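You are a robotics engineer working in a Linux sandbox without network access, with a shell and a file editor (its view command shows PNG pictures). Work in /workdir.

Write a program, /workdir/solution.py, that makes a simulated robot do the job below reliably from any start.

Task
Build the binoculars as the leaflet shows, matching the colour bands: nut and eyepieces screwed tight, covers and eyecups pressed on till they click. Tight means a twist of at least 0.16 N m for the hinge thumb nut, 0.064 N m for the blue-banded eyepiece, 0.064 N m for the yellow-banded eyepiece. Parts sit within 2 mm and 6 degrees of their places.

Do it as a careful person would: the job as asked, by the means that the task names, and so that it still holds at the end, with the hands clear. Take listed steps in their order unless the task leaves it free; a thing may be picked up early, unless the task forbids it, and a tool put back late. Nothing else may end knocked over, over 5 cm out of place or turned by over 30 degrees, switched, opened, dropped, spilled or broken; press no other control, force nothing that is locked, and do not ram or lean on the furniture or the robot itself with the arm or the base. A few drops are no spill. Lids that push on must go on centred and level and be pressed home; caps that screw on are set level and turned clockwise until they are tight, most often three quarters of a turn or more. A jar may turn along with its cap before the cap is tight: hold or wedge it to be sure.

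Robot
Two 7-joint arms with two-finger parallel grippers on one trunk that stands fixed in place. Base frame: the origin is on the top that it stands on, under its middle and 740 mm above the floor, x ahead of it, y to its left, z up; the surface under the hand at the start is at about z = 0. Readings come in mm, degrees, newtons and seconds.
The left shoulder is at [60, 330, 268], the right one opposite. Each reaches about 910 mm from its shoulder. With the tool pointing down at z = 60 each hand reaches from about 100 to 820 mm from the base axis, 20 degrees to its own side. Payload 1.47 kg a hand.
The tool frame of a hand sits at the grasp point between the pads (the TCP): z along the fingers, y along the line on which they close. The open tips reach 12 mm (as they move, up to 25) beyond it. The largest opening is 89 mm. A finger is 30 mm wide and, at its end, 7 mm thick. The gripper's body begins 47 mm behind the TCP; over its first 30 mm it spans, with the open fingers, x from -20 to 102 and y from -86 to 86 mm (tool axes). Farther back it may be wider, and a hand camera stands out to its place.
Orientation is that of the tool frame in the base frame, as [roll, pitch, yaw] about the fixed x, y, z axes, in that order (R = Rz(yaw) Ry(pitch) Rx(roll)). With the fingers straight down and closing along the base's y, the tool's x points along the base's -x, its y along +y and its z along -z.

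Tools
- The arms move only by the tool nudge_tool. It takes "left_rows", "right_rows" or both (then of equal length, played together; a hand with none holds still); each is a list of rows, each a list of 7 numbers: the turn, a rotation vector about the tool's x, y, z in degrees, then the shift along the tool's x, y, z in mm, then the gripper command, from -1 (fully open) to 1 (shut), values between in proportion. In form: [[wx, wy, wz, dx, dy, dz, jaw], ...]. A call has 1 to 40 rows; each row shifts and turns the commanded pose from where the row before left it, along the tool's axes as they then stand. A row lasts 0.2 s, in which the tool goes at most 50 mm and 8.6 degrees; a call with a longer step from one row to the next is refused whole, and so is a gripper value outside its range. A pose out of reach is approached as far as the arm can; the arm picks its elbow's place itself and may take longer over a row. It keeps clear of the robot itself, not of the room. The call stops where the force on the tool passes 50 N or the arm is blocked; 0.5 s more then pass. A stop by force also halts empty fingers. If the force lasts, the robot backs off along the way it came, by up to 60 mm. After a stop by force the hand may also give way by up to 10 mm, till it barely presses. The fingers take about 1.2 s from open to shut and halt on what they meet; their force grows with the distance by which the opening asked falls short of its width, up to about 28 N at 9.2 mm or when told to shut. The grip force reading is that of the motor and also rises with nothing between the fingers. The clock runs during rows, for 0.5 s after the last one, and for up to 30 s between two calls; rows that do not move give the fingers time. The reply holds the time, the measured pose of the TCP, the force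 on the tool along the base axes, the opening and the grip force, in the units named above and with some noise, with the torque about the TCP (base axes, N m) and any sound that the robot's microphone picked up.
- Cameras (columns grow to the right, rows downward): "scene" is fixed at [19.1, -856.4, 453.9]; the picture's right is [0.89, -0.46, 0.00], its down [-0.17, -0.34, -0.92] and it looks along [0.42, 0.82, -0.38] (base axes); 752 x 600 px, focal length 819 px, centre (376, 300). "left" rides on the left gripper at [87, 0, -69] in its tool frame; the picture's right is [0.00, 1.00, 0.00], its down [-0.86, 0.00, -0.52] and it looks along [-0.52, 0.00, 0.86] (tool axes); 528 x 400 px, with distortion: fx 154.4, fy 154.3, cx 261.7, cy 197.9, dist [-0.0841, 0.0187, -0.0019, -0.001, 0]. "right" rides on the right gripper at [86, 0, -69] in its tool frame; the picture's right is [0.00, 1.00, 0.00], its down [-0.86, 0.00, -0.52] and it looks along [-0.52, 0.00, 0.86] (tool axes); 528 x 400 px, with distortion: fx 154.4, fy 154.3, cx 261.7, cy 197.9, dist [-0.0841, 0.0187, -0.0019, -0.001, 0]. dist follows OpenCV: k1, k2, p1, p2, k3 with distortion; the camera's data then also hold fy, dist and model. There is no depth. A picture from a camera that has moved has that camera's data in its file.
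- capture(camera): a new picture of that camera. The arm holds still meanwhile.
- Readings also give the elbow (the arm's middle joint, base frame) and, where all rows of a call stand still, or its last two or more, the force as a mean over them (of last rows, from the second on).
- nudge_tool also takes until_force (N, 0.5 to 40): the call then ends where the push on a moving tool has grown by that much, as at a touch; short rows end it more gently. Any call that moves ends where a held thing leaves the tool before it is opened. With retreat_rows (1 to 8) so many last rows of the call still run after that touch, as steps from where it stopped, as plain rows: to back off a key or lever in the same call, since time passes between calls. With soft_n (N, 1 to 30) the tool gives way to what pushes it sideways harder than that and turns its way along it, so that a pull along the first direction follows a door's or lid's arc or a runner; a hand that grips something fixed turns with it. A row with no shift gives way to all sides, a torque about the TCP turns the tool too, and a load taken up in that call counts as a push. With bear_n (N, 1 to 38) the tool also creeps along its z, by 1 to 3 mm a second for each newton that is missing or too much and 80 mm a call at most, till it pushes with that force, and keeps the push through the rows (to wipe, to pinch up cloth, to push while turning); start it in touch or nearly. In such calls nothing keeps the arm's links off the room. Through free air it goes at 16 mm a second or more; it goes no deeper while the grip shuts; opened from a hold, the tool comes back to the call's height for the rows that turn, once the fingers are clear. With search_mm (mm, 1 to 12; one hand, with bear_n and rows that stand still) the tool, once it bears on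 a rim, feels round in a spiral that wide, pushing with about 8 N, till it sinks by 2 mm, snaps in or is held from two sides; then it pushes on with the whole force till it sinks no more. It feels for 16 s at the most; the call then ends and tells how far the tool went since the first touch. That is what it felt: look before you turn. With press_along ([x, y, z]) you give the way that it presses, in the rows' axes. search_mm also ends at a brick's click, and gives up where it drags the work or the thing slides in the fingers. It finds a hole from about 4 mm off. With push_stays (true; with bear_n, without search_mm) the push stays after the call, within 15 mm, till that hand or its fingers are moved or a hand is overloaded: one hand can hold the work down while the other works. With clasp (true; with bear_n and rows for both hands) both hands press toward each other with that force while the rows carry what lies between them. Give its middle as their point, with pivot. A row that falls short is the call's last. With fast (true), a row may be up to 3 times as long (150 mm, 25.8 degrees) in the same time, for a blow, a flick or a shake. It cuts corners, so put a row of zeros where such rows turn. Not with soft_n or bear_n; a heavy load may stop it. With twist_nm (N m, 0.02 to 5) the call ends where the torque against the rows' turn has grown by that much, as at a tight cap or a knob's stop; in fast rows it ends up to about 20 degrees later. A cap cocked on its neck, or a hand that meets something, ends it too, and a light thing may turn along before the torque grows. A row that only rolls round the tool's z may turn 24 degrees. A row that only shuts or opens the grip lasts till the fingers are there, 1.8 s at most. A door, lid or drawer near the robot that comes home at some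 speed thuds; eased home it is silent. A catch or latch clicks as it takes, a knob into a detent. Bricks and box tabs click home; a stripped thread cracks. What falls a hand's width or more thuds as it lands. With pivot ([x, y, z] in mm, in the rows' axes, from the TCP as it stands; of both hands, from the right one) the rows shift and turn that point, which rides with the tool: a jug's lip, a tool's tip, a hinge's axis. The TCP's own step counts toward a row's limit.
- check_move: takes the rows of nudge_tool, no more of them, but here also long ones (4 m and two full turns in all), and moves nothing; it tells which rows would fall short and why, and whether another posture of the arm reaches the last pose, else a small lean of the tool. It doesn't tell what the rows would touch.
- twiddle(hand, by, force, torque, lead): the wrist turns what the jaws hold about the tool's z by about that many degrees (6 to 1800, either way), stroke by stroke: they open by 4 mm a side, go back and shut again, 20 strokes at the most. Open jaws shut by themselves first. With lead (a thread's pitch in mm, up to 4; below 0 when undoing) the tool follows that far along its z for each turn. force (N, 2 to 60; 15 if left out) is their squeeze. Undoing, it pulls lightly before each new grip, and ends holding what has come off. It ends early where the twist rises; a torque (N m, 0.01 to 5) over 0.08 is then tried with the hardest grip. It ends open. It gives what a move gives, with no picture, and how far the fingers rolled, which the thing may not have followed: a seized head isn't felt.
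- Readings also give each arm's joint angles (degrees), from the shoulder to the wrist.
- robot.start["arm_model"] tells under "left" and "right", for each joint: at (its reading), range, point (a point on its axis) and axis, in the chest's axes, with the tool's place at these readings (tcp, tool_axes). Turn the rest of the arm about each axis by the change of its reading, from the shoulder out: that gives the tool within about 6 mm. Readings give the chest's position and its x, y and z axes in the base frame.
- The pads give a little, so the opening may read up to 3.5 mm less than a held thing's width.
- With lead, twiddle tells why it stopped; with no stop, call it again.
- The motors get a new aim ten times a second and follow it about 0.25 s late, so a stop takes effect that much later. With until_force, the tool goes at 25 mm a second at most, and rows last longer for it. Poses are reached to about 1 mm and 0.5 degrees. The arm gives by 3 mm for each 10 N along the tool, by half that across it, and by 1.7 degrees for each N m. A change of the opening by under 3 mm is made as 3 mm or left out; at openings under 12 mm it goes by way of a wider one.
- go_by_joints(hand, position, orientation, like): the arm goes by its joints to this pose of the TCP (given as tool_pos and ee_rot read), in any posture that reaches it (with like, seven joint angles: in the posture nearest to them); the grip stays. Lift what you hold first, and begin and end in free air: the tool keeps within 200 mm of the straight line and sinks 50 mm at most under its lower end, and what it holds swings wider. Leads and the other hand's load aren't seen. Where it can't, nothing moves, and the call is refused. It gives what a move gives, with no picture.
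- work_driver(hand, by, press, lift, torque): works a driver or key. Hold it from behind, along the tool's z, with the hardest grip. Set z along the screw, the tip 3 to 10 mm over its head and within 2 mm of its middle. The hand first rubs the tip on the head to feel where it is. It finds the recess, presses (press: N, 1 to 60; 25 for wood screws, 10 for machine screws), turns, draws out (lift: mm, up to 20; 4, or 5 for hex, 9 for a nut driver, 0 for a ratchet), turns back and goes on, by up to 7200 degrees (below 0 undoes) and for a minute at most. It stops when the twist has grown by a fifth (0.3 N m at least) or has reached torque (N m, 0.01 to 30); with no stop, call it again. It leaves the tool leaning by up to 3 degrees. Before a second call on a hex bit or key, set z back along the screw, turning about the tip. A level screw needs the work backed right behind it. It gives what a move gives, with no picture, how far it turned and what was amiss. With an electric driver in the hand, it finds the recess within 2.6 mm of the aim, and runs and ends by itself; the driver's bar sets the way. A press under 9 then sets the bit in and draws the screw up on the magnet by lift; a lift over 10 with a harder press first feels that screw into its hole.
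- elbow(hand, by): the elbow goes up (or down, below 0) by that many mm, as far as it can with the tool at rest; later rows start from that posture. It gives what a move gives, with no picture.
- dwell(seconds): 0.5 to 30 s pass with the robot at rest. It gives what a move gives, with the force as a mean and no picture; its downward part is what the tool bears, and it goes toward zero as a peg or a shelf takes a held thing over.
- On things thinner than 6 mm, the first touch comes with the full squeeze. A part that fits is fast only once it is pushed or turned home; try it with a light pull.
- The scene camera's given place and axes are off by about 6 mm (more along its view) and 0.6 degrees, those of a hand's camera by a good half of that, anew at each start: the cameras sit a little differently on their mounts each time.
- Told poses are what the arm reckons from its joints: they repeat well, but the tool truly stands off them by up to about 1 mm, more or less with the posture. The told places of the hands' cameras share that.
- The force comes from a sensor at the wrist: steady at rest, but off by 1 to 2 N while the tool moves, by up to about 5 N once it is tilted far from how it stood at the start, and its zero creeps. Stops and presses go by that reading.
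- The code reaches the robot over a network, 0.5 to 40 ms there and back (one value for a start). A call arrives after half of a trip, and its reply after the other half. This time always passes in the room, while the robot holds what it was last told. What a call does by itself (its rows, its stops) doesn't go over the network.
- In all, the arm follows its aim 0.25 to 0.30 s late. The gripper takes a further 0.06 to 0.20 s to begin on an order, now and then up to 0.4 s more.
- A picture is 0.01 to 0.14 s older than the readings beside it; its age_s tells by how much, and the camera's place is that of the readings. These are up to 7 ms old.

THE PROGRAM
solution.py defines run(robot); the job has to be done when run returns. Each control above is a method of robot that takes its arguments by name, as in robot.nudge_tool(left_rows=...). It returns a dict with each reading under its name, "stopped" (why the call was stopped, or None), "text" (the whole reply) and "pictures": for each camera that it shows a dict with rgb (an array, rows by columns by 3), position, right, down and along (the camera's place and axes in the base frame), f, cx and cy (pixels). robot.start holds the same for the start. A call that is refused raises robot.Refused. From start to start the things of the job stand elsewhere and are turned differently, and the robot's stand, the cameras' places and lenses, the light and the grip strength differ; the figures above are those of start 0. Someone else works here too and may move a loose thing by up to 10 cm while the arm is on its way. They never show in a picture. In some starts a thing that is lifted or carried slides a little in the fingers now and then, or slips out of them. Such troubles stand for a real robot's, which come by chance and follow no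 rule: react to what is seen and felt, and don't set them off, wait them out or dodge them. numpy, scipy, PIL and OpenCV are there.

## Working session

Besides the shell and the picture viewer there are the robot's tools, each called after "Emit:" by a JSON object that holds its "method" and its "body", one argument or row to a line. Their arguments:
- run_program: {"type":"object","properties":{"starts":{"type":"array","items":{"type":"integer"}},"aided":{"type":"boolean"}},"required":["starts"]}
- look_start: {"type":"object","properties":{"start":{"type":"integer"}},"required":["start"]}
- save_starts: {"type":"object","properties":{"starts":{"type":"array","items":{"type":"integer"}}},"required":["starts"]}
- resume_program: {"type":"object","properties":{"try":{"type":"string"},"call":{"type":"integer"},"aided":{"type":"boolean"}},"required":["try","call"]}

Start 0 reads:
clock: 0.0
left_tool_pos: [380.4, 93.5, 349.4]
left_ee_rot: [180.0, 0.0, -179.9]
left_wrist_force: [0.0, 0.0, 0.0]
left_moment: [0.0, 0.0, 0.0]
left_finger_gap: 88.8
left_grasp_force: 0.0
left_joint angles: [48.3, -15.7, -10.1, 113.0, -2.7, 82.5, -140.9]
left_elbow: [47.0, 358.2, 564.1]
right_tool_pos: [379.9, -264.1, 301.7]
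right_ee_rot: [-180.0, 0.0, -179.9]
right_wrist_force: [0.0, 0.0, 0.0]
right_moment: [0.0, 0.0, 0.0]
right_finger_gap: 88.8
right_grasp_force: 0.1
right_joint angles: [72.1, -45.6, -42.5, 130.8, -29.0, 86.7, -138.8]
right_elbow: [38.0, -514.0, 501.0]
chest position: [-0.1, -0.1, 267.9]
chest axes: [[1.0, 0.0004, 0.0], [-0.0004, 1.0, 0.0], [0.0, 0.0, 1.0]]
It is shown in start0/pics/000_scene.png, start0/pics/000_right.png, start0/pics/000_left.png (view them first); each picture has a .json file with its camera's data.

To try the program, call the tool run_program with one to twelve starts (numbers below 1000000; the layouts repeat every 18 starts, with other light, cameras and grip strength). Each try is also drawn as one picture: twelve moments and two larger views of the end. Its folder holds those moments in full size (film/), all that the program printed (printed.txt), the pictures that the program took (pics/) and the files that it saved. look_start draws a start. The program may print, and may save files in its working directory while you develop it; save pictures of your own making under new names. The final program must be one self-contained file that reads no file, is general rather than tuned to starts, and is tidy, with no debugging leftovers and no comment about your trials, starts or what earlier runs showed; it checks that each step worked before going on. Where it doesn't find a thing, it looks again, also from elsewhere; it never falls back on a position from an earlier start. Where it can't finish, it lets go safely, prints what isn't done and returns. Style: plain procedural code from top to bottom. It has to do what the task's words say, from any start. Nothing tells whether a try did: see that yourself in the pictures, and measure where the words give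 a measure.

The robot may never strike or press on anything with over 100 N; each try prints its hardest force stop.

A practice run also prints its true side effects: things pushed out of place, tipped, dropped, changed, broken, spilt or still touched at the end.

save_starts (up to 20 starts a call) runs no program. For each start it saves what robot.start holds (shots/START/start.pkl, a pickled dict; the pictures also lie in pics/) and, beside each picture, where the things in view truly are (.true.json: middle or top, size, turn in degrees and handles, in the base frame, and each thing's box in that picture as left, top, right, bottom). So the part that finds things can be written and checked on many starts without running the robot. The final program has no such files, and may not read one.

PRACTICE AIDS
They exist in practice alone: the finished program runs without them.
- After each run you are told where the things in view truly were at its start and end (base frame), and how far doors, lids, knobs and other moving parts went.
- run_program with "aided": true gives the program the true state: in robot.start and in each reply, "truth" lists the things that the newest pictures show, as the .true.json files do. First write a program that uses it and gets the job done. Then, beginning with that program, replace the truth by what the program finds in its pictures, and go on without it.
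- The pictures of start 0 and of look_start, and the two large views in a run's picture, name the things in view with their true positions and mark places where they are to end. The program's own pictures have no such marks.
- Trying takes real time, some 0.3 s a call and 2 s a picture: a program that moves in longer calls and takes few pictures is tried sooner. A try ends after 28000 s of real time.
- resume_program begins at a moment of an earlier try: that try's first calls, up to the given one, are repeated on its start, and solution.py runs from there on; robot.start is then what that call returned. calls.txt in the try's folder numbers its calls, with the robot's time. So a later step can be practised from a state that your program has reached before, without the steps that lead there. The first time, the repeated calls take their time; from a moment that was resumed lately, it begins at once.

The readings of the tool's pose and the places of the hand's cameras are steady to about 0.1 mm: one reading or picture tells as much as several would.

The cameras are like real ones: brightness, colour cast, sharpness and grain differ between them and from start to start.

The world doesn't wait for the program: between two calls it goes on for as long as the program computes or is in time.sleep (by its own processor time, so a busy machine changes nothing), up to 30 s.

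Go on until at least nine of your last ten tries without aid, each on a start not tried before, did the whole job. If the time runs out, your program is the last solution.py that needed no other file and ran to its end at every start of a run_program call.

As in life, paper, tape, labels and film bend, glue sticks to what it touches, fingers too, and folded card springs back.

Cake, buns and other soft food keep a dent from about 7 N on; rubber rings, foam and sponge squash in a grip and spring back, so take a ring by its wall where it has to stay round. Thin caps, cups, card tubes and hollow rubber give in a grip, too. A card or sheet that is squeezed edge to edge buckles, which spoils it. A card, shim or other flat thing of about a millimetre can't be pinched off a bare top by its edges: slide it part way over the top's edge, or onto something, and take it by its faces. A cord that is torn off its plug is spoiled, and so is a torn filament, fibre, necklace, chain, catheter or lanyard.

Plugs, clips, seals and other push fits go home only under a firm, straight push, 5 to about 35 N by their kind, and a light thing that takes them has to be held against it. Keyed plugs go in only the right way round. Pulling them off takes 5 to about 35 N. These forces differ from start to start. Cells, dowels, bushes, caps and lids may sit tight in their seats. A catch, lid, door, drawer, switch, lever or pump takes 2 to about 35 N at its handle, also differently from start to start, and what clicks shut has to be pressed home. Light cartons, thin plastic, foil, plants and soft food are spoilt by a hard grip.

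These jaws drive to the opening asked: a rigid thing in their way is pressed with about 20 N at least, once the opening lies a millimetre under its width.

```bash
cd /workdir; ls -laR . | head -50; cat start0/pics/*.json; nproc; free -g; python3 -c "import cv2, scipy, numpy; print(cv2.__version__, scipy.__version__, numpy.__version__)"; pip list 2>/dev/null
```

```text
.:
total 16
drwxr-xr-x  4 agent agent 4096 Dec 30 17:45 .
drwxr-xr-x 22 root  root  4096 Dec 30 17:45 ..
drwxr-xr-x  2 agent agent 4096 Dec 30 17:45 pics
drwxr-xr-x  3 agent agent 4096 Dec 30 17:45 start0

./pics:
total 8
drwxr-xr-x 2 agent agent 4096 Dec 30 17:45 .
drwxr-xr-x 4 agent agent 4096 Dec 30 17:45 ..

./start0:
total 12
drwxr-xr-x 3 agent agent 4096 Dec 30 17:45 .
drwxr-xr-x 4 agent agent 4096 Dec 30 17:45 ..
drwxr-xr-x 2 agent agent 4096 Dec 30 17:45 pics

./start0/pics:
total 1288
drwxr-xr-x 2 agent agent   4096 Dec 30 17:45 .
drwxr-xr-x 3 agent agent   4096 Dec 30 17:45 ..
-rw-r--r-- 1 agent agent    271 Jan  1  1970 000_left.json
-rw-r--r-- 1 agent agent 267010 Jan  1  1970 000_left.png
-rw-r--r-- 1 agent agent    273 Jan  1  1970 000_right.json
-rw-r--r-- 1 agent agent 294083 Jan  1  1970 000_right.png
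-rw-r--r-- 1 agent agent    194 Jan  1  1970 000_scene.json
-rw-r--r-- 1 agent agent 730343 Jan  1  1970 000_scene.png
{"position": [294.6, 93.6, 418.0], "right": [-0.0013, 1.0, -0.0001], "down": [0.8561, 0.0011, 0.5168], "along": [0.5168, 0.0006, -0.8561], "f": 154.4, "cx": 261.7, "cy": 197.9, "fy": 154.3, "dist": [-0.0841, 0.0187, -0.0019, -0.001, 0], "model": "radial", "age_s": 0.037}{"position": [293.2, -264.5, 371.0], "right": [-0.0008, 1.0, -0.0003], "down": [0.8558, 0.0008, 0.5174], "along": [0.5174, 0.0002, -0.8558], "f": 154.4, "cx": 261.7, "cy": 197.9, "fy": 154.3, "dist": [-0.0841, 0.0187, -0.0019, -0.001, 0], "model": "radial", "age_s": 0.032}{"position": [19.1, -856.4, 453.9], "right": [0.8892, -0.4576, 0.0], "down": [-0.1743, -0.3387, -0.9246], "along": [0.4231, 0.8221, -0.381], "f": 818.6, "cx": 376.0, "cy": 300.0, "age_s": 0.033}2
               total        used        free      shared  buff/cache   available
Mem:               3           0           3           0           0           3
Swap:              0           0           0
4.12.0 1.16.1 2.3.5
```

View /workdir/start0/pics/000_scene.png

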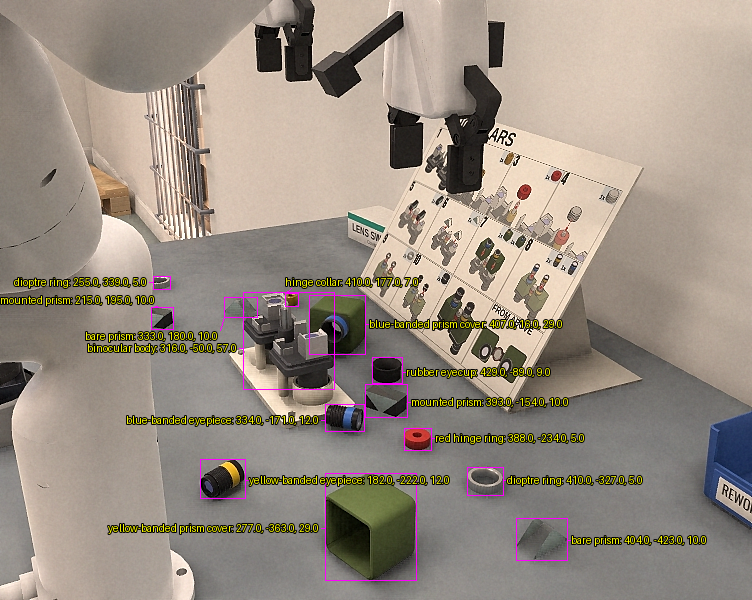

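View /workdir/start0/pics/000_right.png

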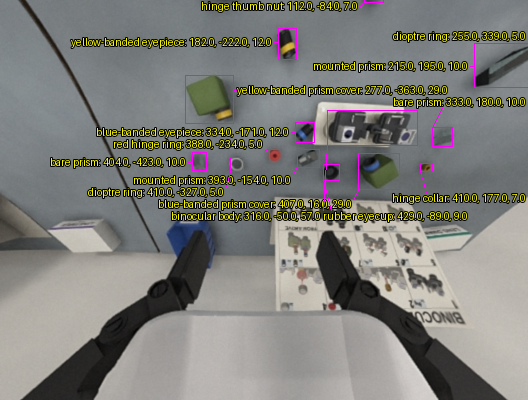

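View /workdir/start0/pics/000_left.png

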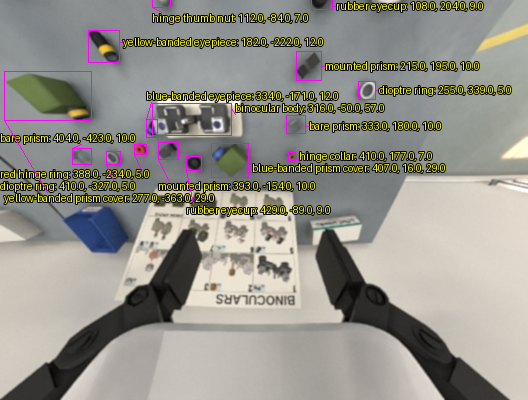

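Emit:
{"method": "save_starts", "body": {
  "starts": [0,1,2,3,4,5,6,7,8,9,10,11,12,13,14,15,16,17]
}}

```text
shots/0: start.pkl, pics/000_scene.true.json, pics/000_right.true.json, pics/000_left.true.json
shots/1: start.pkl, pics/000_scene.true.json, pics/000_right.true.json, pics/000_left.true.json
shots/2: start.pkl, pics/000_scene.true.json, pics/000_right.true.json, pics/000_left.true.json
shots/3: start.pkl, pics/000_scene.true.json, pics/000_right.true.json, pics/000_left.true.json
shots/4: start.pkl, pics/000_scene.true.json, pics/000_right.true.json, pics/000_left.true.json
shots/5: start.pkl, pics/000_scene.true.json, pics/000_right.true.json, pics/000_left.true.json
shots/6: start.pkl, pics/000_scene.true.json, pics/000_right.true.json, pics/000_left.true.json
shots/7: start.pkl, pics/000_scene.true.json, pics/000_right.true.json, pics/000_left.true.json
shots/8: start.pkl, pics/000_scene.true.json, pics/000_right.true.json, pics/000_left.true.json
shots/9: start.pkl, pics/000_scene.true.json, pics/000_right.true.json, pics/000_left.true.json
shots/10: start.pkl, pics/000_scene.true.json, pics/000_right.true.json, pics/000_left.true.json
shots/11: start.pkl, pics/000_scene.true.json, pics/000_right.true.json, pics/000_left.true.json
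shots/12: start.pkl, pics/000_scene.true.json, pics/000_right.true.json, pics/000_left.true.json
shots/13: start.pkl, pics/000_scene.true.json, pics/000_right.true.json, pics/000_left.true.json
shots/14: start.pkl, pics/000_scene.true.json, pics/000_right.true.json, pics/000_left.true.json
shots/15: start.pkl, pics/000_scene.true.json, pics/000_right.true.json, pics/000_left.true.json
shots/16: start.pkl, pics/000_scene.true.json, pics/000_right.true.json, pics/000_left.true.json
shots/17: start.pkl, pics/000_scene.true.json, pics/000_right.true.json, pics/000_left.true.json
```

```bash
cd /workdir; ls shots/0 shots/0/pics; cat shots/0/pics/000_left.true.json; echo; python3 -c "
import pickle
s=pickle.load(open('shots/0/start.pkl','rb'))
for k,v in s.items():
    if k=='pictures':
        for c,p in v.items(): print(c,{a:(b if a!='rgb' else b.shape) for a,b in p.items()})
    else: print(k,v)
"
```

```text
shots/0:
pics
start.pkl

shots/0/pics:
000_left.json
000_left.png
000_left.true.json
000_right.json
000_right.png
000_right.true.json
000_scene.json
000_scene.png
000_scene.true.json
{"time_s": 0.0, "things": [{"name": "hinge collar", "centre": [410.0, 177.0, 7.0], "size": [18.0, 17.0, 14.0], "yaw": 132.0, "tilt": 0, "foot_top_z": [0.0, 14.0], "box": [288, 152, 295, 160]}, {"name": "red hinge ring", "centre": [388.0, -234.0, 5.0], "size": [28.0, 27.0, 10.0], "yaw": -170.0, "tilt": 0, "foot_top_z": [0.0, 10.0], "box": [134, 144, 146, 154]}, {"name": "mounted prism", "centre": [215.0, 195.0, 10.0], "size": [42.0, 22.0, 20.0], "yaw": -47.0, "tilt": 0, "foot_top_z": [0.0, 20.0], "box": [296, 51, 321, 80]}, {"name": "bare prism", "centre": [333.0, 180.0, 10.0], "size": [42.0, 20.0, 20.0], "yaw": -53.0, "tilt": 0, "foot_top_z": [0.0, 20.0], "box": [286, 115, 305, 133]}, {"name":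 "dioptre ring", "centre": [255.0, 339.0, 5.0], "size": [34.0, 34.0, 9.0], "yaw": 156.0, "tilt": 0, "foot_top_z": [0.0, 9.0], "box": [358, 81, 375, 99]}, {"name": "mounted prism", "centre": [393.0, -154.0, 10.0], "size": [42.0, 22.0, 20.0], "yaw": 120.0, "tilt": 0, "foot_top_z": [0.0, 20.0], "box": [158, 142, 178, 159]}, {"name": "bare prism", "centre": [404.0, -423.0, 10.0], "size": [42.0, 20.0, 20.0], "yaw": -170.0, "tilt": 0, "foot_top_z": [0.0, 20.0], "box": [72, 148, 91, 164]}, {"name": "dioptre ring", "centre": [410.0, -327.0, 5.0], "size": [34.0, 34.0, 9.0], "yaw": -97.0, "tilt": 0, "foot_top_z": [0.0, 9.0], "box": [106, 151, 120, 164]}, {"name": "hinge thumb nut", "centre": [112.0, -84.0, 7.0], "size": [24.0, 24.0, 14.0], "yaw": -93.0, "tilt": 0, "foot_top_z": [0.0, 14.0], "box": [152, -12, 170, 7]}, {"name": "blue-banded prism cover", "centre": [407.0, 16.0, 29.0], "size": [58.0, 59.0, 71.0], "yaw": -116.0, "tilt": 90, "foot_top_z": [0.0, 58.0], "box": [211, 143, 248, 177]}, {"name": "blue-banded eyepiece", "centre": [334.0, -171.0, 12.0], "size": [24.0, 24.0, 36.0], "yaw": 135.0, "tilt": 90, "foot_top_z": [0.0, 24.0], "box": [146, 119, 157, 137]}, {"name": "rubber eyecup", "centre": [108.0, 204.0, 9.0], "size": [35.0, 35.0, 18.0], "yaw": -23.0, "tilt": 0, "foot_top_z": [0.0, 18.0], "box": [311, -10, 332, 9]}, {"name": "yellow-banded prism cover", "centre": [277.0, -363.0, 29.0], "size": [58.0, 59.0, 71.0], "yaw": 39.0, "tilt": 90, "foot_top_z": [0.0, 58.0], "box": [4, 71, 91, 120]}, {"name": "yellow-banded eyepiece", "centre": [182.0, -222.0, 12.0], "size": [24.0, 24.0, 36.0], "yaw": -157.0, "tilt": 90, "foot_top_z": [0.0, 24.0], "box": [88, 30, 119, 62]}, {"name": "rubber eyecup", "centre": [429.0, -89.0, 9.0], "size": [35.0, 35.0, 18.0], "yaw": 156.0, "tilt":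 0, "foot_top_z": [0.0, 18.0], "box": [186, 156, 201, 170]}, {"name": "binocular body", "centre": [316.0, -50.0, 57.0], "size": [150.0, 59.0, 97.0], "yaw": -90.0, "tilt": 0, "foot_top_z": [8.0, 105.0], "box": [152, 103, 231, 135]}]}
stopped None
text clock: 0.0
left_tool_pos: [380.4, 93.5, 349.4]
left_ee_rot: [180.0, 0.0, -179.9]
left_wrist_force: [0.0, 0.0, 0.0]
left_moment: [0.0, 0.0, 0.0]
left_finger_gap: 88.8
left_grasp_force: 0.0
left_joint angles: [48.3, -15.7, -10.1, 113.0, -2.7, 82.5, -140.9]
left_elbow: [47.0, 358.2, 564.1]
right_tool_pos: [379.9, -264.1, 301.7]
right_ee_rot: [-180.0, 0.0, -179.9]
right_wrist_force: [0.0, 0.0, 0.0]
right_moment: [0.0, 0.0, 0.0]
right_finger_gap: 88.8
right_grasp_force: 0.1
right_joint angles: [72.1, -45.6, -42.5, 130.8, -29.0, 86.7, -138.8]
right_elbow: [38.0, -514.0, 501.0]
chest position: [-0.1, -0.1, 267.9]
chest axes: [[1.0, 0.0004, 0.0], [-0.0004, 1.0, 0.0], [0.0, 0.0, 1.0]]
clock 0.0
left_tool_pos [380.4, 93.5, 349.4]
left_ee_rot [180.0, 0.0, -179.9]
left_wrist_force [0.0, 0.0, 0.0]
left_moment [0.0, 0.0, 0.0]
left_finger_gap 88.8
left_grasp_force 0.0
left_joint angles [48.3, -15.7, -10.1, 113.0, -2.7, 82.5, -140.9]
left_elbow [47.0, 358.2, 564.1]
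right_tool_pos [379.9, -264.1, 301.7]
right_ee_rot [-180.0, 0.0, -179.9]
right_wrist_force [0.0, 0.0, 0.0]
right_moment [0.0, 0.0, 0.0]
right_finger_gap 88.8
right_grasp_force 0.1
right_joint angles [72.1, -45.6, -42.5, 130.8, -29.0, 86.7, -138.8]
right_elbow [38.0, -514.0, 501.0]
chest position [-0.1, -0.1, 267.9]
chest axes [[1.0, 0.0004, 0.0], [-0.0004, 1.0, 0.0], [0.0, 0.0, 1.0]]
scene {'position': array([  19.1, -856.4,  453.9]), 'right': array([ 0.8892, -0.4576,  0.    ]), 'down': array([-0.1743, -0.3387, -0.9246]), 'along': array([ 0.4231,  0.8221, -0.381 ]), 'f': 818.6, 'cx': 376.0, 'cy': 300.0, 'age_s': 0.033, 'rgb': (600, 752, 3)}
right {'position': array([ 293.2, -264.5,  371. ]), 'right': array([-8.e-04,  1.e+00, -3.e-04]), 'down': array([8.558e-01, 8.000e-04, 5.174e-01]), 'along': array([ 5.174e-01,  2.000e-04, -8.558e-01]), 'f': 154.4, 'cx': 261.7, 'cy': 197.9, 'fy': 154.3, 'dist': array([-0.0841,  0.0187, -0.0019, -0.001 ,  0.    ]), 'model': 'radial', 'age_s': 0.032, 'rgb': (400, 528, 3)}
left {'position': array([294.6,  93.6, 418. ]), 'right': array([-1.3e-03,  1.0e+00, -1.0e-04]), 'down': array([0.8561, 0.0011, 0.5168]), 'along': array([ 5.168e-01,  6.000e-04, -8.561e-01]), 'f': 154.4, 'cx': 261.7, 'cy': 197.9, 'fy': 154.3, 'dist': array([-0.0841,  0.0187, -0.0019, -0.001 ,  0.    ]), 'model': 'radial', 'age_s': 0.037, 'rgb': (400, 528, 3)}
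arm_model {'left': {'at': [48.32, -15.72, -10.08, 113.0, -2.75, 82.5, -140.94], 'range': [[-175.0, 175.0], [-116.0, 118.0], [-175.0, 175.0], [-3.0, 181.0], [-175.0, 175.0], [-95.0, 178.0], [-175.0, 175.0]], 'point': [[60.0, 330.0, 0.0], [60.0, 330.0, 0.0], [7.2, 389.3, 282.1], [47.1, 358.2, 296.1], [321.3, 141.2, 328.2], [321.3, 141.2, 328.2], [380.4, 93.4, 231.2]], 'axis': [[0.0, 0.0, -1.0], [0.7469, 0.6649, 0.0], [0.1802, -0.2024, -0.9626], [0.6234, 0.7804, -0.0474], [-0.7708, 0.6236, 0.1305], [0.629, 0.7774, 0.0001], [-0.0002, 0.0, 1.0]], 'slides': [False, False, False, False, False, False, False], 'tcp': [380.4, 93.4, 81.4], 'tool_axes': [[-1.0, -0.0014, -0.0002], [-0.0014, 1.0, 0.0], [0.0002, 0.0, -1.0]]}, 'right': {'at': [72.14, -45.58, -42.54, 130.76, -28.97, 86.65, -138.75], 'range': [[-175.0, 175.0], [-116.0, 118.0], [-175.0, 175.0], [-3.0, 181.0], [-175.0, 175.0], [-95.0, 178.0], [-175.0, 175.0]], 'point': [[60.0, -330.0, 0.0], [60.0, -330.0, 0.0], [-4.2, -529.2, 205.1], [37.9, -514.3, 232.7], [322.6, -314.3, 280.5], [322.6, -314.3, 280.5], [379.7, -264.2, 183.5]], 'axis': [[0.0, 0.0, 1.0], [-0.9518, 0.3067, 0.0], [-0.219, -0.6798, 0.6999], [-0.5562, 0.6763, 0.4829], [0.7502, 0.6586, -0.0583], [-0.6598, 0.7515, -0.0007], [0.0005, -0.0005, -1.0]], 'slides': [False, False, False, False, False, False, False], 'tcp': [379.8, -264.3, 33.7], 'tool_axes': [[-1.0, -0.0006, -0.0005], [-0.0006, 1.0, -0.0005], [0.0005, -0.0005, -1.0]]}}
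```

View /workdir/shots/1/pics/000_scene.png

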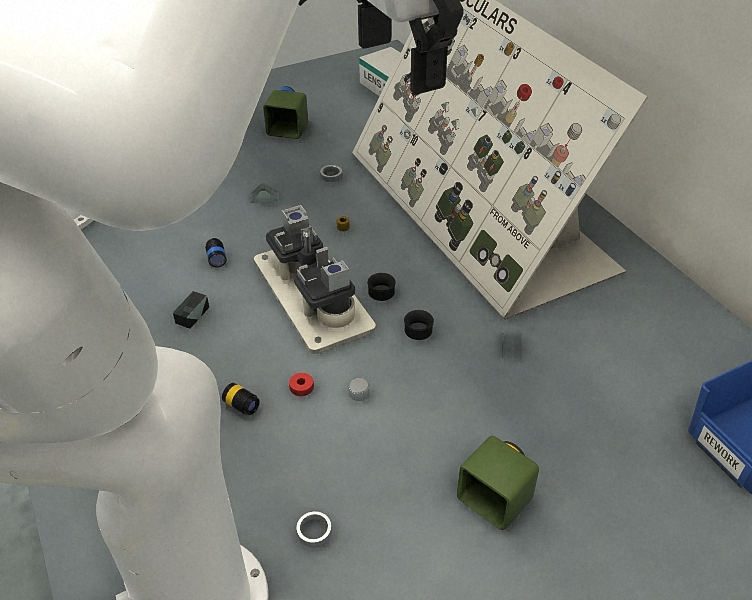

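```bash
cd /workdir; mkdir -p tools v; cat > tools/layouts.py <<'E'
import json,glob,pickle,sys
def truth(s):
    out=[]
    for c in ['scene','left','right']:
        for t in json.load(open(f'/workdir/shots/{s}/pics/000_{c}.true.json'))['things']:
            if not any(o['name']==t['name'] and o['centre']==t['centre'] for o in out): out.append(t)
    return out
if __name__=='__main__':
  ab={'hinge collar':'col','red hinge ring':'red','mounted prism':'mp','bare prism':'bp','dioptre ring':'dr','hinge thumb nut':'nut','blue-banded prism cover':'cB','yellow-banded prism cover':'cY','blue-banded eyepiece':'eB','yellow-banded eyepiece':'eY','rubber eyecup':'cup','binocular body':'BODY'}
  for s in range(18):
    T=truth(s)
    st=pickle.load(open(f'/workdir/shots/{s}/start.pkl','rb'))
    print(s,len(T),' '.join(f"{ab.get(t['name'],t['name'])}({t['centre'][0]:.0f},{t['centre'][1]:.0f},{t['centre'][2]:.0f};{t['yaw']:.0f},{t['tilt']})" for t in sorted(T,key=lambda t:ab.get(t['name'],t['name']))), st['left_tool_pos'],st['right_tool_pos'])
E
python3 tools/layouts.py
python3 -c "
from PIL import Image
im=Image.open('shots/1/pics/000_scene.png').crop((340,0,660,330)).resize((1280,1320),Image.LANCZOS); im.save('v/a.png')
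"
```

```text
0 16 BODY(316,-50,57;-90,0) bp(333,180,10;-53,0) bp(404,-423,10;-170,0) cB(407,16,29;-116,90) cY(277,-363,29;39,90) col(410,177,7;132,0) cup(108,204,9;-23,0) cup(429,-89,9;156,0) dr(255,339,5;156,0) dr(410,-327,5;-97,0) eB(334,-171,12;135,90) eY(182,-222,12;-157,90) mp(215,195,10;-47,0) mp(393,-154,10;120,0) nut(112,-84,7;-93,0) red(388,-234,5;-170,0) [380.4, 93.5, 349.4] [379.9, -264.1, 301.7]
1 16 BODY(316,0,57;-90,0) bp(339,224,10;158,0) bp(488,-193,10;-122,0) cB(449,393,29;72,90) cY(365,-356,29;43,90) col(411,106,7;-173,0) cup(405,-119,9;-32,0) cup(397,-37,9;160,0) dr(451,231,5;139,0) dr(182,-310,5;130,0) eB(232,123,12;79,90) eY(174,-132,12;-62,90) mp(230,337,10;45,0) mp(169,34,10;-142,0) nut(297,-174,7;153,0) red(243,-137,5;-106,0) [339.1, 196.3, 340.7] [371.1, -123.5, 364.6]
2 16 BODY(316,-50,57;-90,0) bp(237,-65,10;-145,0) bp(453,-58,10;-60,0) cB(405,63,29;-146,90) cY(223,-202,29;-123,90) col(499,238,7;168,0) cup(200,180,9;-149,0) cup(265,-417,9;-82,0) dr(305,93,5;4,0) dr(308,-206,5;115,0) eB(352,285,12;83,90) eY(415,-149,12;-6,90) mp(333,194,10;56,0) mp(217,-2,10;-24,0) nut(374,-193,7;-8,0) red(434,-379,5;-117,0) [354.6, 166.0, 357.6] [359.6, -153.9, 369.5]
3 16 binocular leaflet(636,-14,133;-94,0) bp(243,-25,10;-73,0) bp(369,175,10;-105,0) cB(440,297,29;29,90) cY(317,-307,29;-47,90) col(278,322,7;-72,0) cup(332,294,9;22,0) cup(420,-239,9;-68,0) dr(417,47,5;89,0) dr(313,-75,5;164,0) eB(174,345,12;-127,90) eY(176,20,12;-174,90) mp(306,200,10;52,0) mp(411,-132,10;-16,0) nut(444,196,7;-5,0) red(255,-103,5;-45,0) [341.1, 312.0, 342.6] [498.3, -21.8, 308.5]
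4 16 binocular leaflet(614,-25,133;-94,0) bp(234,309,10;17,0) bp(503,-353,10;169,0) cB(125,93,29;-156,90) cY(412,-277,29;27,90) col(217,-200,7;4,0) cup(224,97,9;158,0) cup(327,-230,9;-19,0) dr(161,273,5;-77,0) dr(238,-11,5;16,0) eB(386,-187,12;15,90) eY(359,121,12;90,90) mp(463,-37,10;5,0) mp(149,-93,10;-170,0) nut(234,-271,7;-14,0) red(405,-108,5;-47,0) [461.7, 29.2, 381.1] [337.1, -316.5, 344.0]
5 16 binocular leaflet(616,-149,133;-91,0) bp(461,-31,10;21,0) bp(218,-143,10;-13,0) cB(299,189,29;-14,90) cY(231,-428,29;-141,90) col(463,-106,7;105,0) cup(225,23,9;-92,0) cup(387,-363,9;30,0) dr(408,86,5;-161,0) dr(320,-418,5;-72,0) eB(407,-160,12;-32,90) eY(454,23,12;100,90) mp(523,179,10;-175,0) mp(280,-288,10;-170,0) nut(478,-191,7;28,0) red(375,-472,5;-104,0) [462.8, 5.5, 374.9] [366.4, -282.8, 359.4]
6 16 BODY(266,0,57;-90,0) bp(350,247,10;-68,0) bp(276,-259,10;-37,0) cB(76,176,29;-98,90) cY(193,-293,29;104,90) col(408,288,7;-179,0) cup(377,24,9;-148,0) cup(85,-65,9;-163,0) dr(188,60,5;-89,0) dr(391,-231,5;97,0) eB(266,196,12;86,90) eY(152,-65,12;-119,90) mp(300,325,10;154,0) mp(373,-114,10;-8,0) nut(425,-128,7;9,0) red(455,-289,5;-103,0) [435.4, 275.1, 318.1] [364.5, -143.6, 327.2]
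7 16 binocular leaflet(520,-66,133;-96,0) bp(96,28,10;149,0) bp(33,-168,10;-109,0) cB(201,356,29;-108,90) cY(339,-242,29;108,90) col(505,273,7;122,0) cup(133,159,9;153,0) cup(284,-339,9;41,0) dr(282,244,5;157,0) dr(345,-150,5;83,0) eB(163,233,12;54,90) eY(119,-188,12;-93,90) mp(283,15,10;0,0) mp(394,-344,10;-176,0) nut(321,139,7;-63,0) red(270,-156,5;-97,0) [398.7, 234.9, 350.4] [373.3, -119.2, 311.8]
8 16 binocular leaflet(506,33,133;-93,0) bp(121,166,10;-69,0) bp(351,197,10;-46,0) cB(206,471,29;151,90) cY(138,-167,29;-15,90) col(241,367,7;144,0) cup(120,81,9;-80,0) cup(258,-178,9;-108,0) dr(311,278,5;-80,0) dr(335,-171,5;-19,0) eB(284,12,12;-74,90) eY(292,-82,12;119,90) mp(113,17,10;27,0) mp(304,106,10;13,0) nut(282,-240,7;-151,0) red(228,-17,5;-30,0) [354.2, 463.8, 386.4] [462.3, 26.4, 295.2]
9 16 BODY(316,-50,57;-90,0) bp(226,92,10;89,0) bp(110,-47,10;-157,0) cB(188,274,29;-149,90) cY(482,-293,29;124,90) col(397,-233,7;164,0) cup(473,53,9;100,0) cup(407,-98,9;-70,0) dr(409,165,5;-35,0) dr(490,-46,5;-75,0) eB(134,131,12;170,90) eY(206,-234,12;31,90) mp(311,97,10;-167,0) mp(179,-100,10;-138,0) nut(251,-139,7;136,0) red(195,-330,5;-76,0) [384.8, 70.0, 284.6] [415.4, -204.1, 310.8]
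10 16 BODY(316,-50,57;-90,0) bp(394,314,10;-155,0) bp(493,-209,10;93,0) cB(277,114,29;100,90) cY(395,-275,29;3,90) col(355,222,7;87,0) cup(472,-33,9;-92,0) cup(427,74,9;-95,0) dr(180,250,5;123,0) dr(247,-92,5;20,0) eB(469,-89,12;-20,90) eY(358,75,12;147,90) mp(106,55,10;-98,0) mp(277,-208,10;-49,0) nut(135,-162,7;-7,0) red(397,-86,5;-21,0) [341.3, 193.6, 359.2] [363.4, -145.2, 362.7]
11 16 BODY(266,-50,57;-90,0) binocular leaflet(584,-75,133;-94,0) bp(229,-457,10;-47,0) cB(448,250,29;141,90) cY(329,-234,29;72,90) col(339,98,7;178,0) cup(235,82,9;172,0) cup(114,-131,9;178,0) dr(317,330,5;166,0) dr(365,-415,5;144,0) eB(167,12,12;-54,90) eY(342,20,12;113,90) mp(254,182,10;-36,0) mp(151,-51,10;74,0) nut(428,-90,7;127,0) red(231,-319,5;1,0) [383.7, 79.3, 313.8] [367.9, -280.8, 308.2]
12 16 bp(189,261,10;160,0) bp(372,-55,10;-77,0) cB(341,478,29;103,90) cY(180,-201,29;-1,90) col(467,139,7;158,0) cup(462,264,9;-2,0) cup(299,-90,9;150,0) dr(192,162,5;144,0) dr(114,-59,5;-81,0) eB(487,489,12;157,90) eY(501,-77,12;105,90) mp(309,291,10;89,0) mp(121,68,10;84,0) nut(398,82,7;-118,0) red(447,-157,5;110,0) sealed swab pack(665,550,25;-82,0) [407.4, 494.5, 286.3] [462.0, -27.0, 365.7]
13 16 BODY(316,50,57;-90,0) bp(202,162,10;-153,0) bp(383,-175,10;-79,0) cB(432,82,29;64,90) cY(461,-235,29;-2,90) col(505,243,7;-115,0) cup(258,370,9;155,0) cup(95,-123,9;28,0) dr(286,171,5;-118,0) dr(240,-48,5;-43,0) eB(581,266,12;-9,90) eY(454,-52,12;96,90) mp(368,176,10;95,0) mp(219,59,10;-4,0) nut(214,-133,7;114,0) red(473,198,5;173,0) [357.8, 159.7, 368.4] [369.3, -129.9, 375.0]
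14 16 binocular leaflet(620,35,133;-87,0) bp(344,329,10;34,0) bp(374,98,10;-82,0) cB(256,411,29;-49,90) cY(206,-36,29;-51,90) col(391,148,7;-24,0) cup(149,168,9;-43,0) cup(455,125,9;51,0) dr(196,56,5;152,0) dr(534,-214,5;179,0) eB(460,235,12;75,90) eY(385,-67,12;147,90) mp(301,224,10;-94,0) mp(391,39,10;173,0) nut(467,-96,7;168,0) red(403,-181,5;150,0) [361.2, 377.4, 342.5] [463.1, -0.1, 375.0]
15 16 BODY(266,50,57;-90,0) bp(339,93,10;34,0) bp(298,-111,10;10,0) cB(334,382,29;-68,90) cY(376,-26,29;37,90) col(240,219,7;-105,0) cup(343,186,9;142,0) cup(410,86,9;-149,0) dr(115,254,5;-51,0) dr(379,-179,5;86,0) eB(179,-14,12;-36,90) eY(309,-175,12;-31,90) mp(190,62,10;-37,0) mp(103,-8,10;-49,0) nut(163,-70,7;126,0) red(120,154,5;21,0) [400.2, 343.1, 282.4] [319.1, -28.2, 381.5]
16 16 binocular leaflet(585,97,133;-94,0) bp(240,230,10;-2,0) bp(365,123,10;-148,0) cB(99,209,29;176,90) cY(202,-279,29;78,90) col(171,252,7;169,0) cup(379,339,9;-52,0) cup(401,-162,9;106,0) dr(143,44,5;-125,0) dr(263,-17,5;121,0) eB(185,367,12;-61,90) eY(368,-1,12;169,90) mp(409,55,10;-140,0) mp(309,-119,10;3,0) nut(96,-114,7;-95,0) red(326,270,5;132,0) [332.6, 323.0, 367.4] [521.7, -29.0, 323.4]
17 16 BODY(316,50,57;-90,0) bp(412,164,10;62,0) bp(446,-195,10;106,0) cB(553,347,29;-129,90) cY(315,-331,29;-90,90) col(260,-54,7;-160,0) cup(403,397,9;-133,0) cup(414,91,9;-52,0) dr(425,-50,5;116,0) dr(464,-312,5;124,0) eB(248,210,12;147,90) eY(200,65,12;-41,90) mp(173,-13,10;-12,0) mp(279,-117,10;161,0) nut(472,22,7;-45,0) red(349,187,5;149,0) [358.1, 158.7, 374.0] [372.7, -120.6, 363.0]
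```

View /workdir/v/a.png

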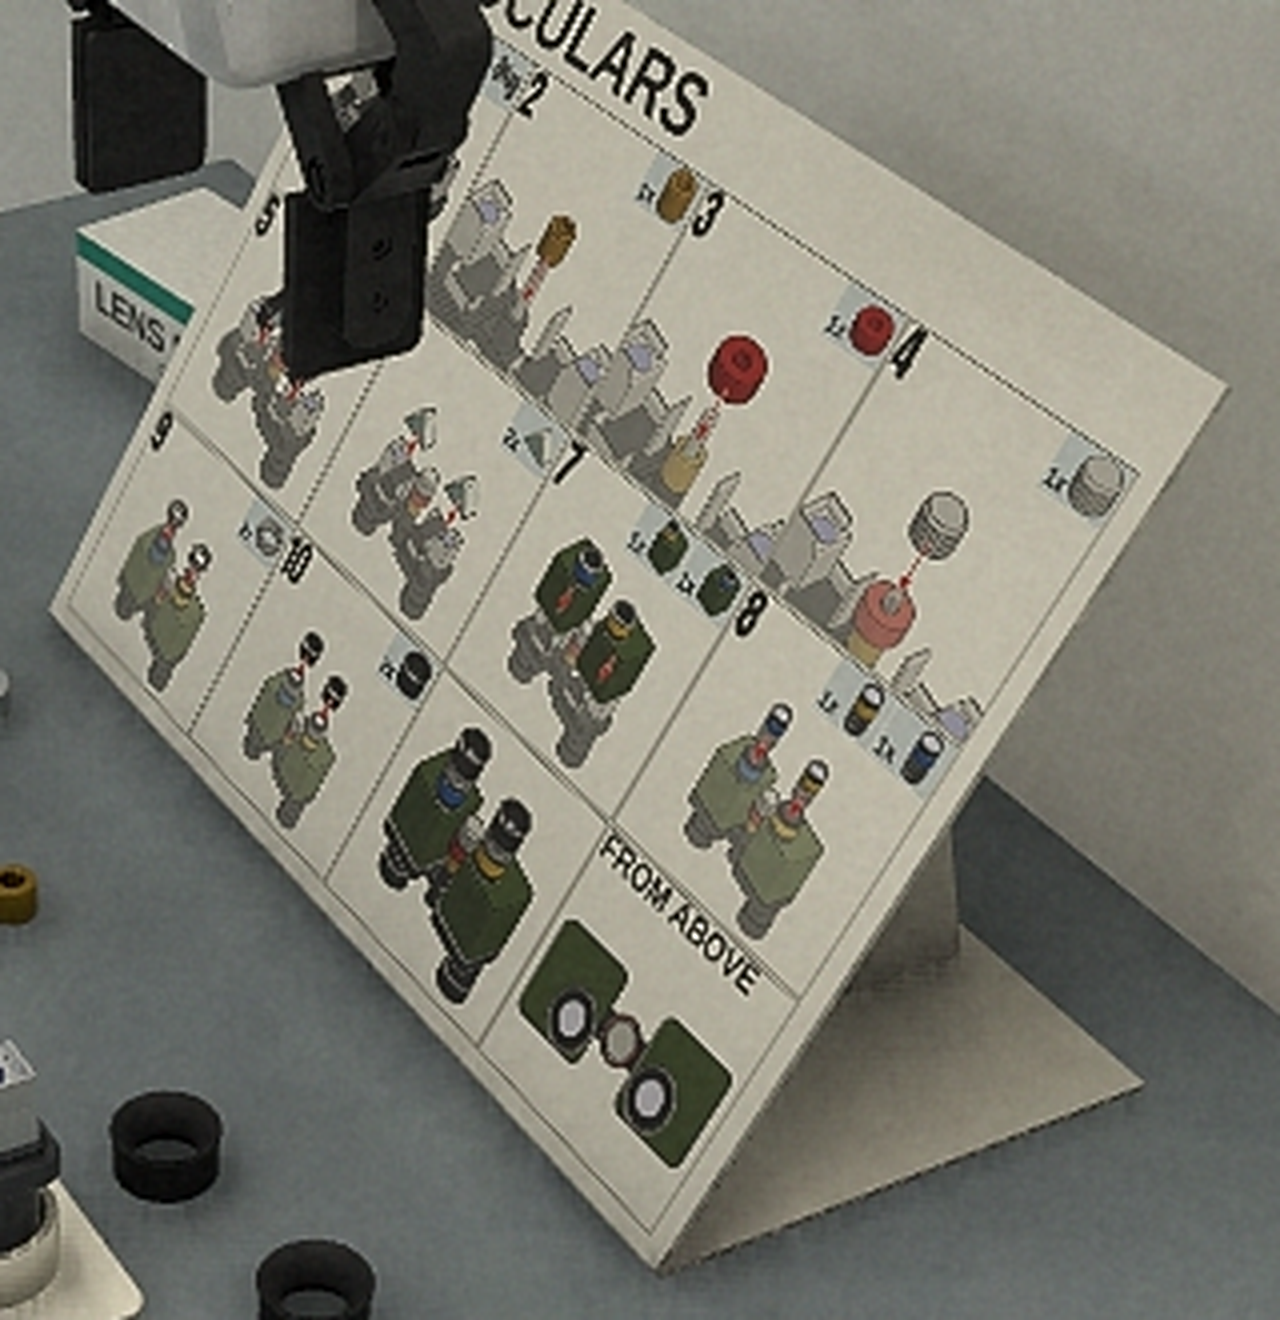

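```bash
cd /workdir; python3 -c "
from PIL import Image
ims=[Image.open(f'shots/{s}/pics/000_scene.png').resize((501,400)) for s in [2,3,4,5,6,7,8,12,16]]
W=Image.new('RGB',(1503,1200))
for i,im in enumerate(ims): W.paste(im,(i%3*501,i//3*400))
W.save('v/a.png')
"; cat shots/3/pics/000_scene.true.json | head -c 600; python3 -c "
import pickle
for s in range(18):
    st=pickle.load(open(f'shots/{s}/start.pkl','rb'))
    p=st['pictures']
    print(s,p['scene']['position'],p['scene']['along'],p['scene']['f'],p['left']['f'],p['left']['cx'],p['left']['cy'],p['left']['dist'][:2],p['right']['f'],st['chest position'],st['left_ee_rot'],st['right_ee_rot'])
"
```

```text
{"time_s": 0.0, "things": [{"name": "hinge collar", "centre": [278.0, 322.0, 7.0], "size": [18.0, 17.0, 14.0], "yaw": -72.0, "tilt": 0, "foot_top_z": [0.0, 14.0], "box": [180, 204, 194, 219]}, {"name": "red hinge ring", "centre": [255.0, -103.0, 5.0], "size": [28.0, 27.0, 10.0], "yaw": -45.0, "tilt": 0, "foot_top_z": [0.0, 10.0], "box": [272, 401, 299, 426]}, {"name": "mounted prism", "centre": [306.0, 200.0, 10.0], "size": [42.0, 22.0, 20.0], "yaw": 52.0, "tilt": 0, "foot_top_z": [0.0, 20.0], "box": [221, 233, 248, 265]}, {"name": "bare prism", "centre": [243.0, -25.0, 10.0], "size": [42.0, 20 [  19.1 -856.4  453.9] [ 0.4231  0.8221 -0.381 ] 818.6 154.4 261.7 197.9 [-0.0841  0.0187] 154.4 [-0.1, -0.1, 267.9] [180.0, 0.0, -179.9] [-180.0, 0.0, -179.9]
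1 [  48.1 -703.   681. ] [ 0.3396  0.654  -0.676 ] 787.2 154.4 261.7 197.9 [-0.0841  0.0187] 154.4 [-0.1, -0.0, 267.9] [180.0, 0.0, -179.9] [-179.8, -0.1, -179.9]
2 [-214.6  445.   740.6] [ 0.5999 -0.5198 -0.6082] 775.8 154.4 261.7 197.9 [-0.0841  0.0187] 154.4 [0.1, 0.0, 268.0] [180.0, -0.1, -179.9] [-179.9, 0.0, 179.9]
3 [  64.2 -688.1  664.2] [ 0.3512  0.6821 -0.6414] 824.2 154.4 261.7 197.9 [-0.0841  0.0187] 154.4 [-0.1, -0.0, 268.0] [-180.0, 0.0, -180.0] [-180.0, 0.0, -179.9]
4 [-332.3 -519.4  811.5] [ 0.5842  0.5259 -0.6182] 702.8 154.4 261.7 197.9 [-0.0841  0.0187] 154.4 [0.3, 0.1, 268.1] [-180.0, 0.0, -179.9] [179.9, -0.1, -180.0]
5 [-187.8  325.2  830.6] [ 0.5185 -0.4879 -0.7022] 824.2 154.4 261.7 197.9 [-0.0841  0.0187] 154.4 [0.2, -0.1, 267.9] [-179.9, 0.1, 180.0] [179.9, 0.0, -180.0]
6 [-275.   349.9  939.9] [ 0.4924 -0.2703 -0.8274] 716.4 154.4 261.7 197.9 [-0.0841  0.0187] 154.4 [0.1, -0.0, 268.1] [-180.0, -0.1, -180.0] [180.0, 0.0, 180.0]
7 [-144.8  569.4  901.6] [ 0.2984 -0.5965 -0.745 ] 695.6 154.4 261.7 197.9 [-0.0841  0.0187] 154.4 [-0.0, -0.0, 268.0] [180.0, 0.1, -179.9] [-180.0, 0.0, 180.0]
8 [-247.3 -238.2  901.5] [ 0.4549  0.4466 -0.7704] 620.5 154.4 261.7 197.9 [-0.0841  0.0187] 154.4 [-0.0, 0.0, 268.0] [180.0, 0.0, 179.9] [-180.0, 0.0, 180.0]
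9 [-9.53e+01  6.00e-01  7.82e+02] [ 0.4415  0.0043 -0.8973] 351.5 154.4 261.7 197.9 [-0.0841  0.0187] 154.4 [-0.1, 0.0, 268.1] [-180.0, -0.1, -179.9] [-180.0, 0.1, 180.0]
10 [ -29.2 1111.7  545.2] [ 0.3146 -0.8762 -0.365 ] 824.2 154.4 261.7 197.9 [-0.0841  0.0187] 154.4 [-0.2, -0.1, 268.0] [180.0, 0.0, -179.7] [180.0, -0.1, -179.9]
11 [102.5 704.4 720.9] [ 0.0544 -0.6785 -0.7326] 617.1 154.4 261.7 197.9 [-0.0841  0.0187] 154.4 [-0.1, -0.1, 267.8] [-179.9, 0.1, -179.9] [-179.9, 0.1, -180.0]
12 [  50.2  -14.1 1080.8] [ 0.2193  0.1609 -0.9623] 723.2 154.4 261.7 197.9 [-0.0841  0.0187] 154.4 [-0.1, 0.1, 267.8] [-180.0, 0.0, -180.0] [-180.0, 0.0, 180.0]
13 [103.2 768.  681.7] [ 0.2716 -0.719  -0.6398] 688.4 154.4 261.7 197.9 [-0.0841  0.0187] 154.4 [-0.2, -0.1, 267.9] [-180.0, 0.0, -179.9] [179.9, 0.0, -180.0]
14 [-101.6  621.9  868.6] [ 0.4017 -0.4345 -0.8061] 824.2 154.4 261.7 197.9 [-0.0841  0.0187] 154.4 [0.0, 0.1, 268.1] [180.0, 0.0, 180.0] [180.0, 0.0, 179.9]
15 [-32.6  13.6 988.5] [ 0.3208  0.0838 -0.9434] 824.2 154.4 261.7 197.9 [-0.0841  0.0187] 154.4 [0.1, -0.3, 268.1] [-180.0, 0.0, -180.0] [180.0, -0.1, 180.0]
16 [  47.4  -30.  1046.1] [ 0.1783  0.1717 -0.9689] 672.7 154.4 261.7 197.9 [-0.0841  0.0187] 154.4 [-0.0, 0.1, 268.0] [179.9, 0.1, -179.9] [180.0, 0.0, 179.9]
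17 [  62.3 -816.7  374.5] [ 0.3691  0.8886 -0.2723] 776.7 154.4 261.7 197.9 [-0.0841  0.0187] 154.4 [-0.0, 0.1, 268.0] [180.0, 0.0, -179.9] [-180.0, 0.0, -179.9]
```

View /workdir/v/a.png

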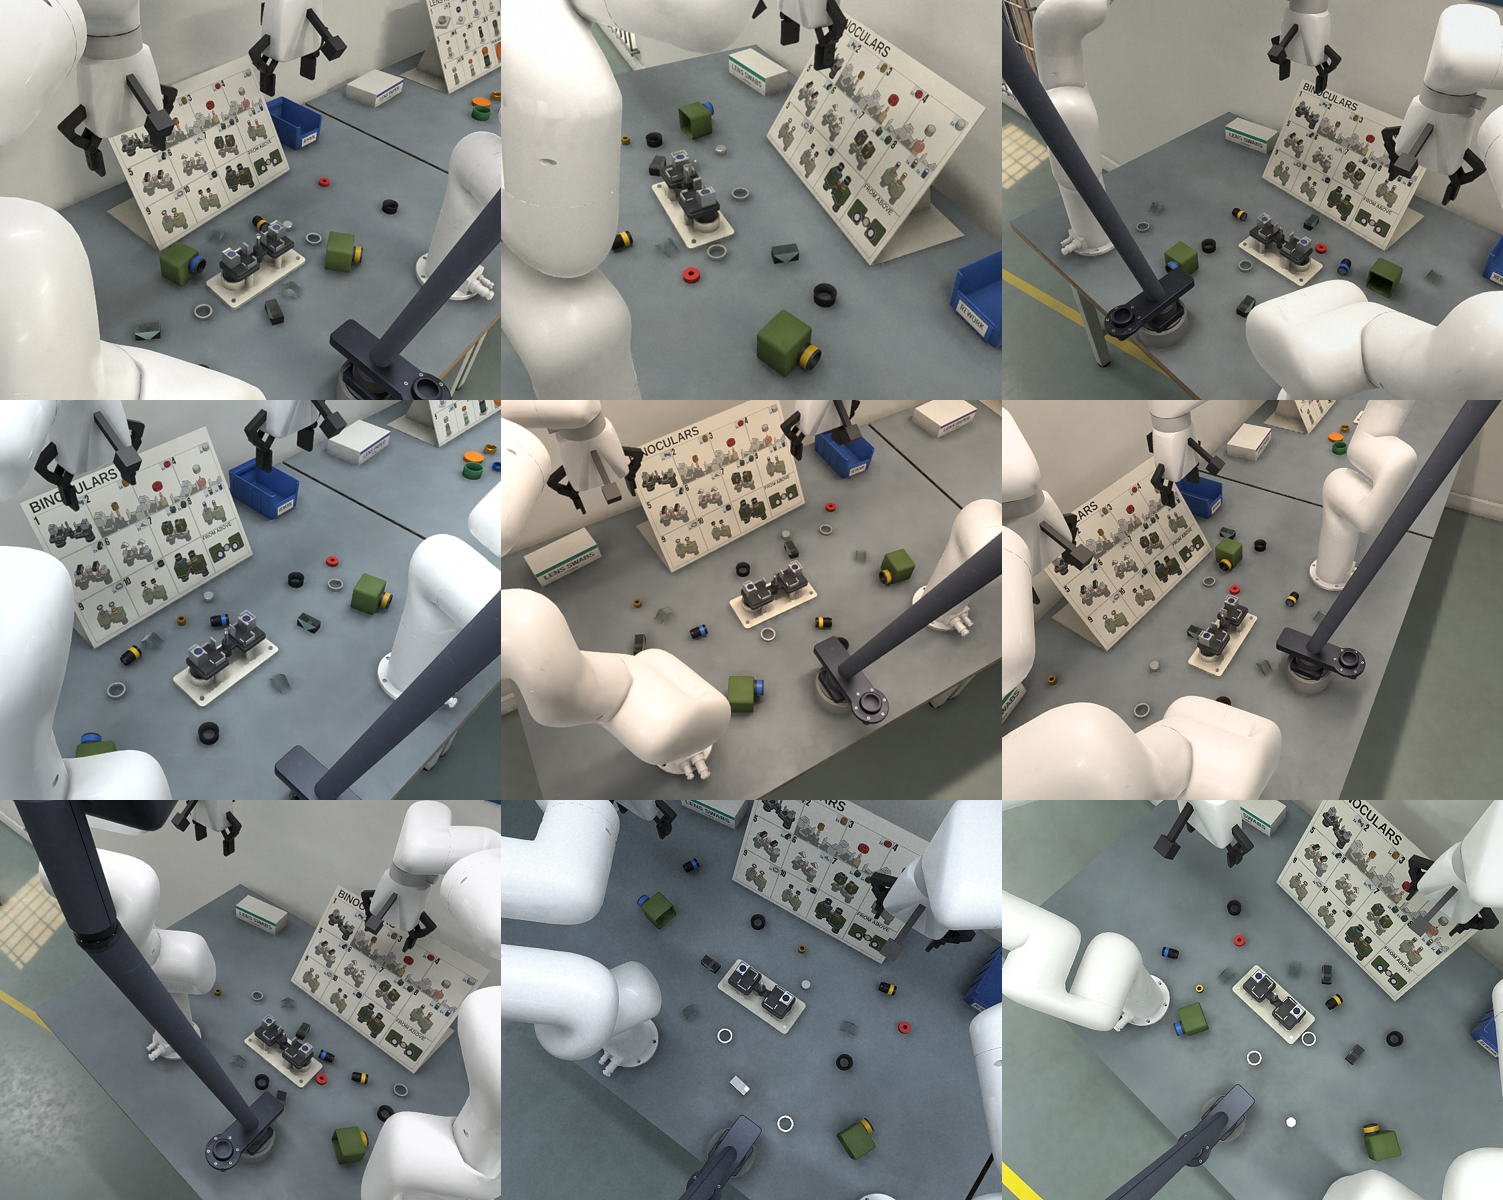

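Emit:
{"method": "look_start", "body": {
  "start": 3
}}

```text
clock: 0.0
left_tool_pos: [341.1, 312.0, 342.6]
left_ee_rot: [-180.0, 0.0, -180.0]
left_wrist_force: [0.0, 0.0, 0.0]
left_moment: [0.0, 0.0, 0.0]
left_finger_gap: 88.7
left_grasp_force: 0.1
left_joint angles: [68.8, -55.7, -36.7, 128.9, -30.0, 99.3, -139.4]
left_elbow: [10.1, 544.9, 467.9]
right_tool_pos: [498.3, -21.8, 308.5]
right_ee_rot: [-180.0, 0.0, -179.9]
right_wrist_force: [0.0, 0.0, 0.0]
right_moment: [0.0, 0.0, 0.0]
right_finger_gap: 88.7
right_grasp_force: 0.1
right_joint angles: [14.6, 12.1, 23.4, 89.8, -4.9, 79.1, -141.6]
right_elbow: [160.0, -281.9, 544.1]
chest position: [-0.1, -0.0, 268.0]
chest axes: [[1.0, 0.0004, 0.0], [-0.0004, 1.0, 0.0], [0.0, 0.0, 1.0]]
pictures: runs/002_start3/pics/000_scene.png, runs/002_start3/pics/000_right.png, runs/002_start3/pics/000_left.png
```

View /workdir/runs/002_start3/pics/000_scene.png

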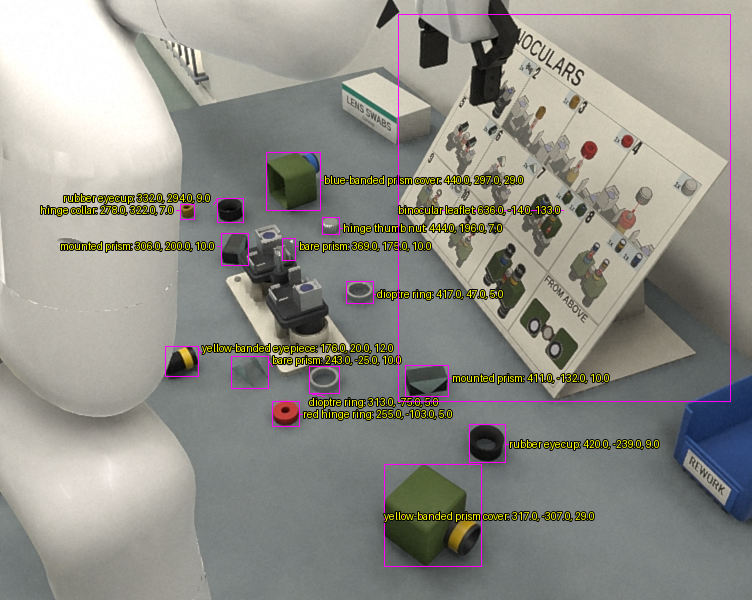

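```bash
cd /workdir; python3 -c "
from PIL import Image
import json
W=Image.new('RGB',(1600,1200))
k=0
for s,box in [(15,None),(2,None),(5,None),(1,None)]:
    T=json.load(open(f'shots/{s}/pics/000_scene.true.json'))['things']
    b=[t for t in T if t['name']=='binocular body']
    if b: 
        b=b[0]['box']; c=((b[0]+b[2])//2,(b[1]+b[3])//2)
    else: c=(345,385)
    im=Image.open(f'shots/{s}/pics/000_scene.png').crop((c[0]-100,c[1]-75,c[0]+100,c[1]+75)).resize((800,600),Image.LANCZOS)
    W.paste(im,(k%2*800,k//2*600)); k+=1
W.save('v/a.png')
"; ls runs runs/*
```

```text
runs:
002_start3

runs/002_start3:
pics
```

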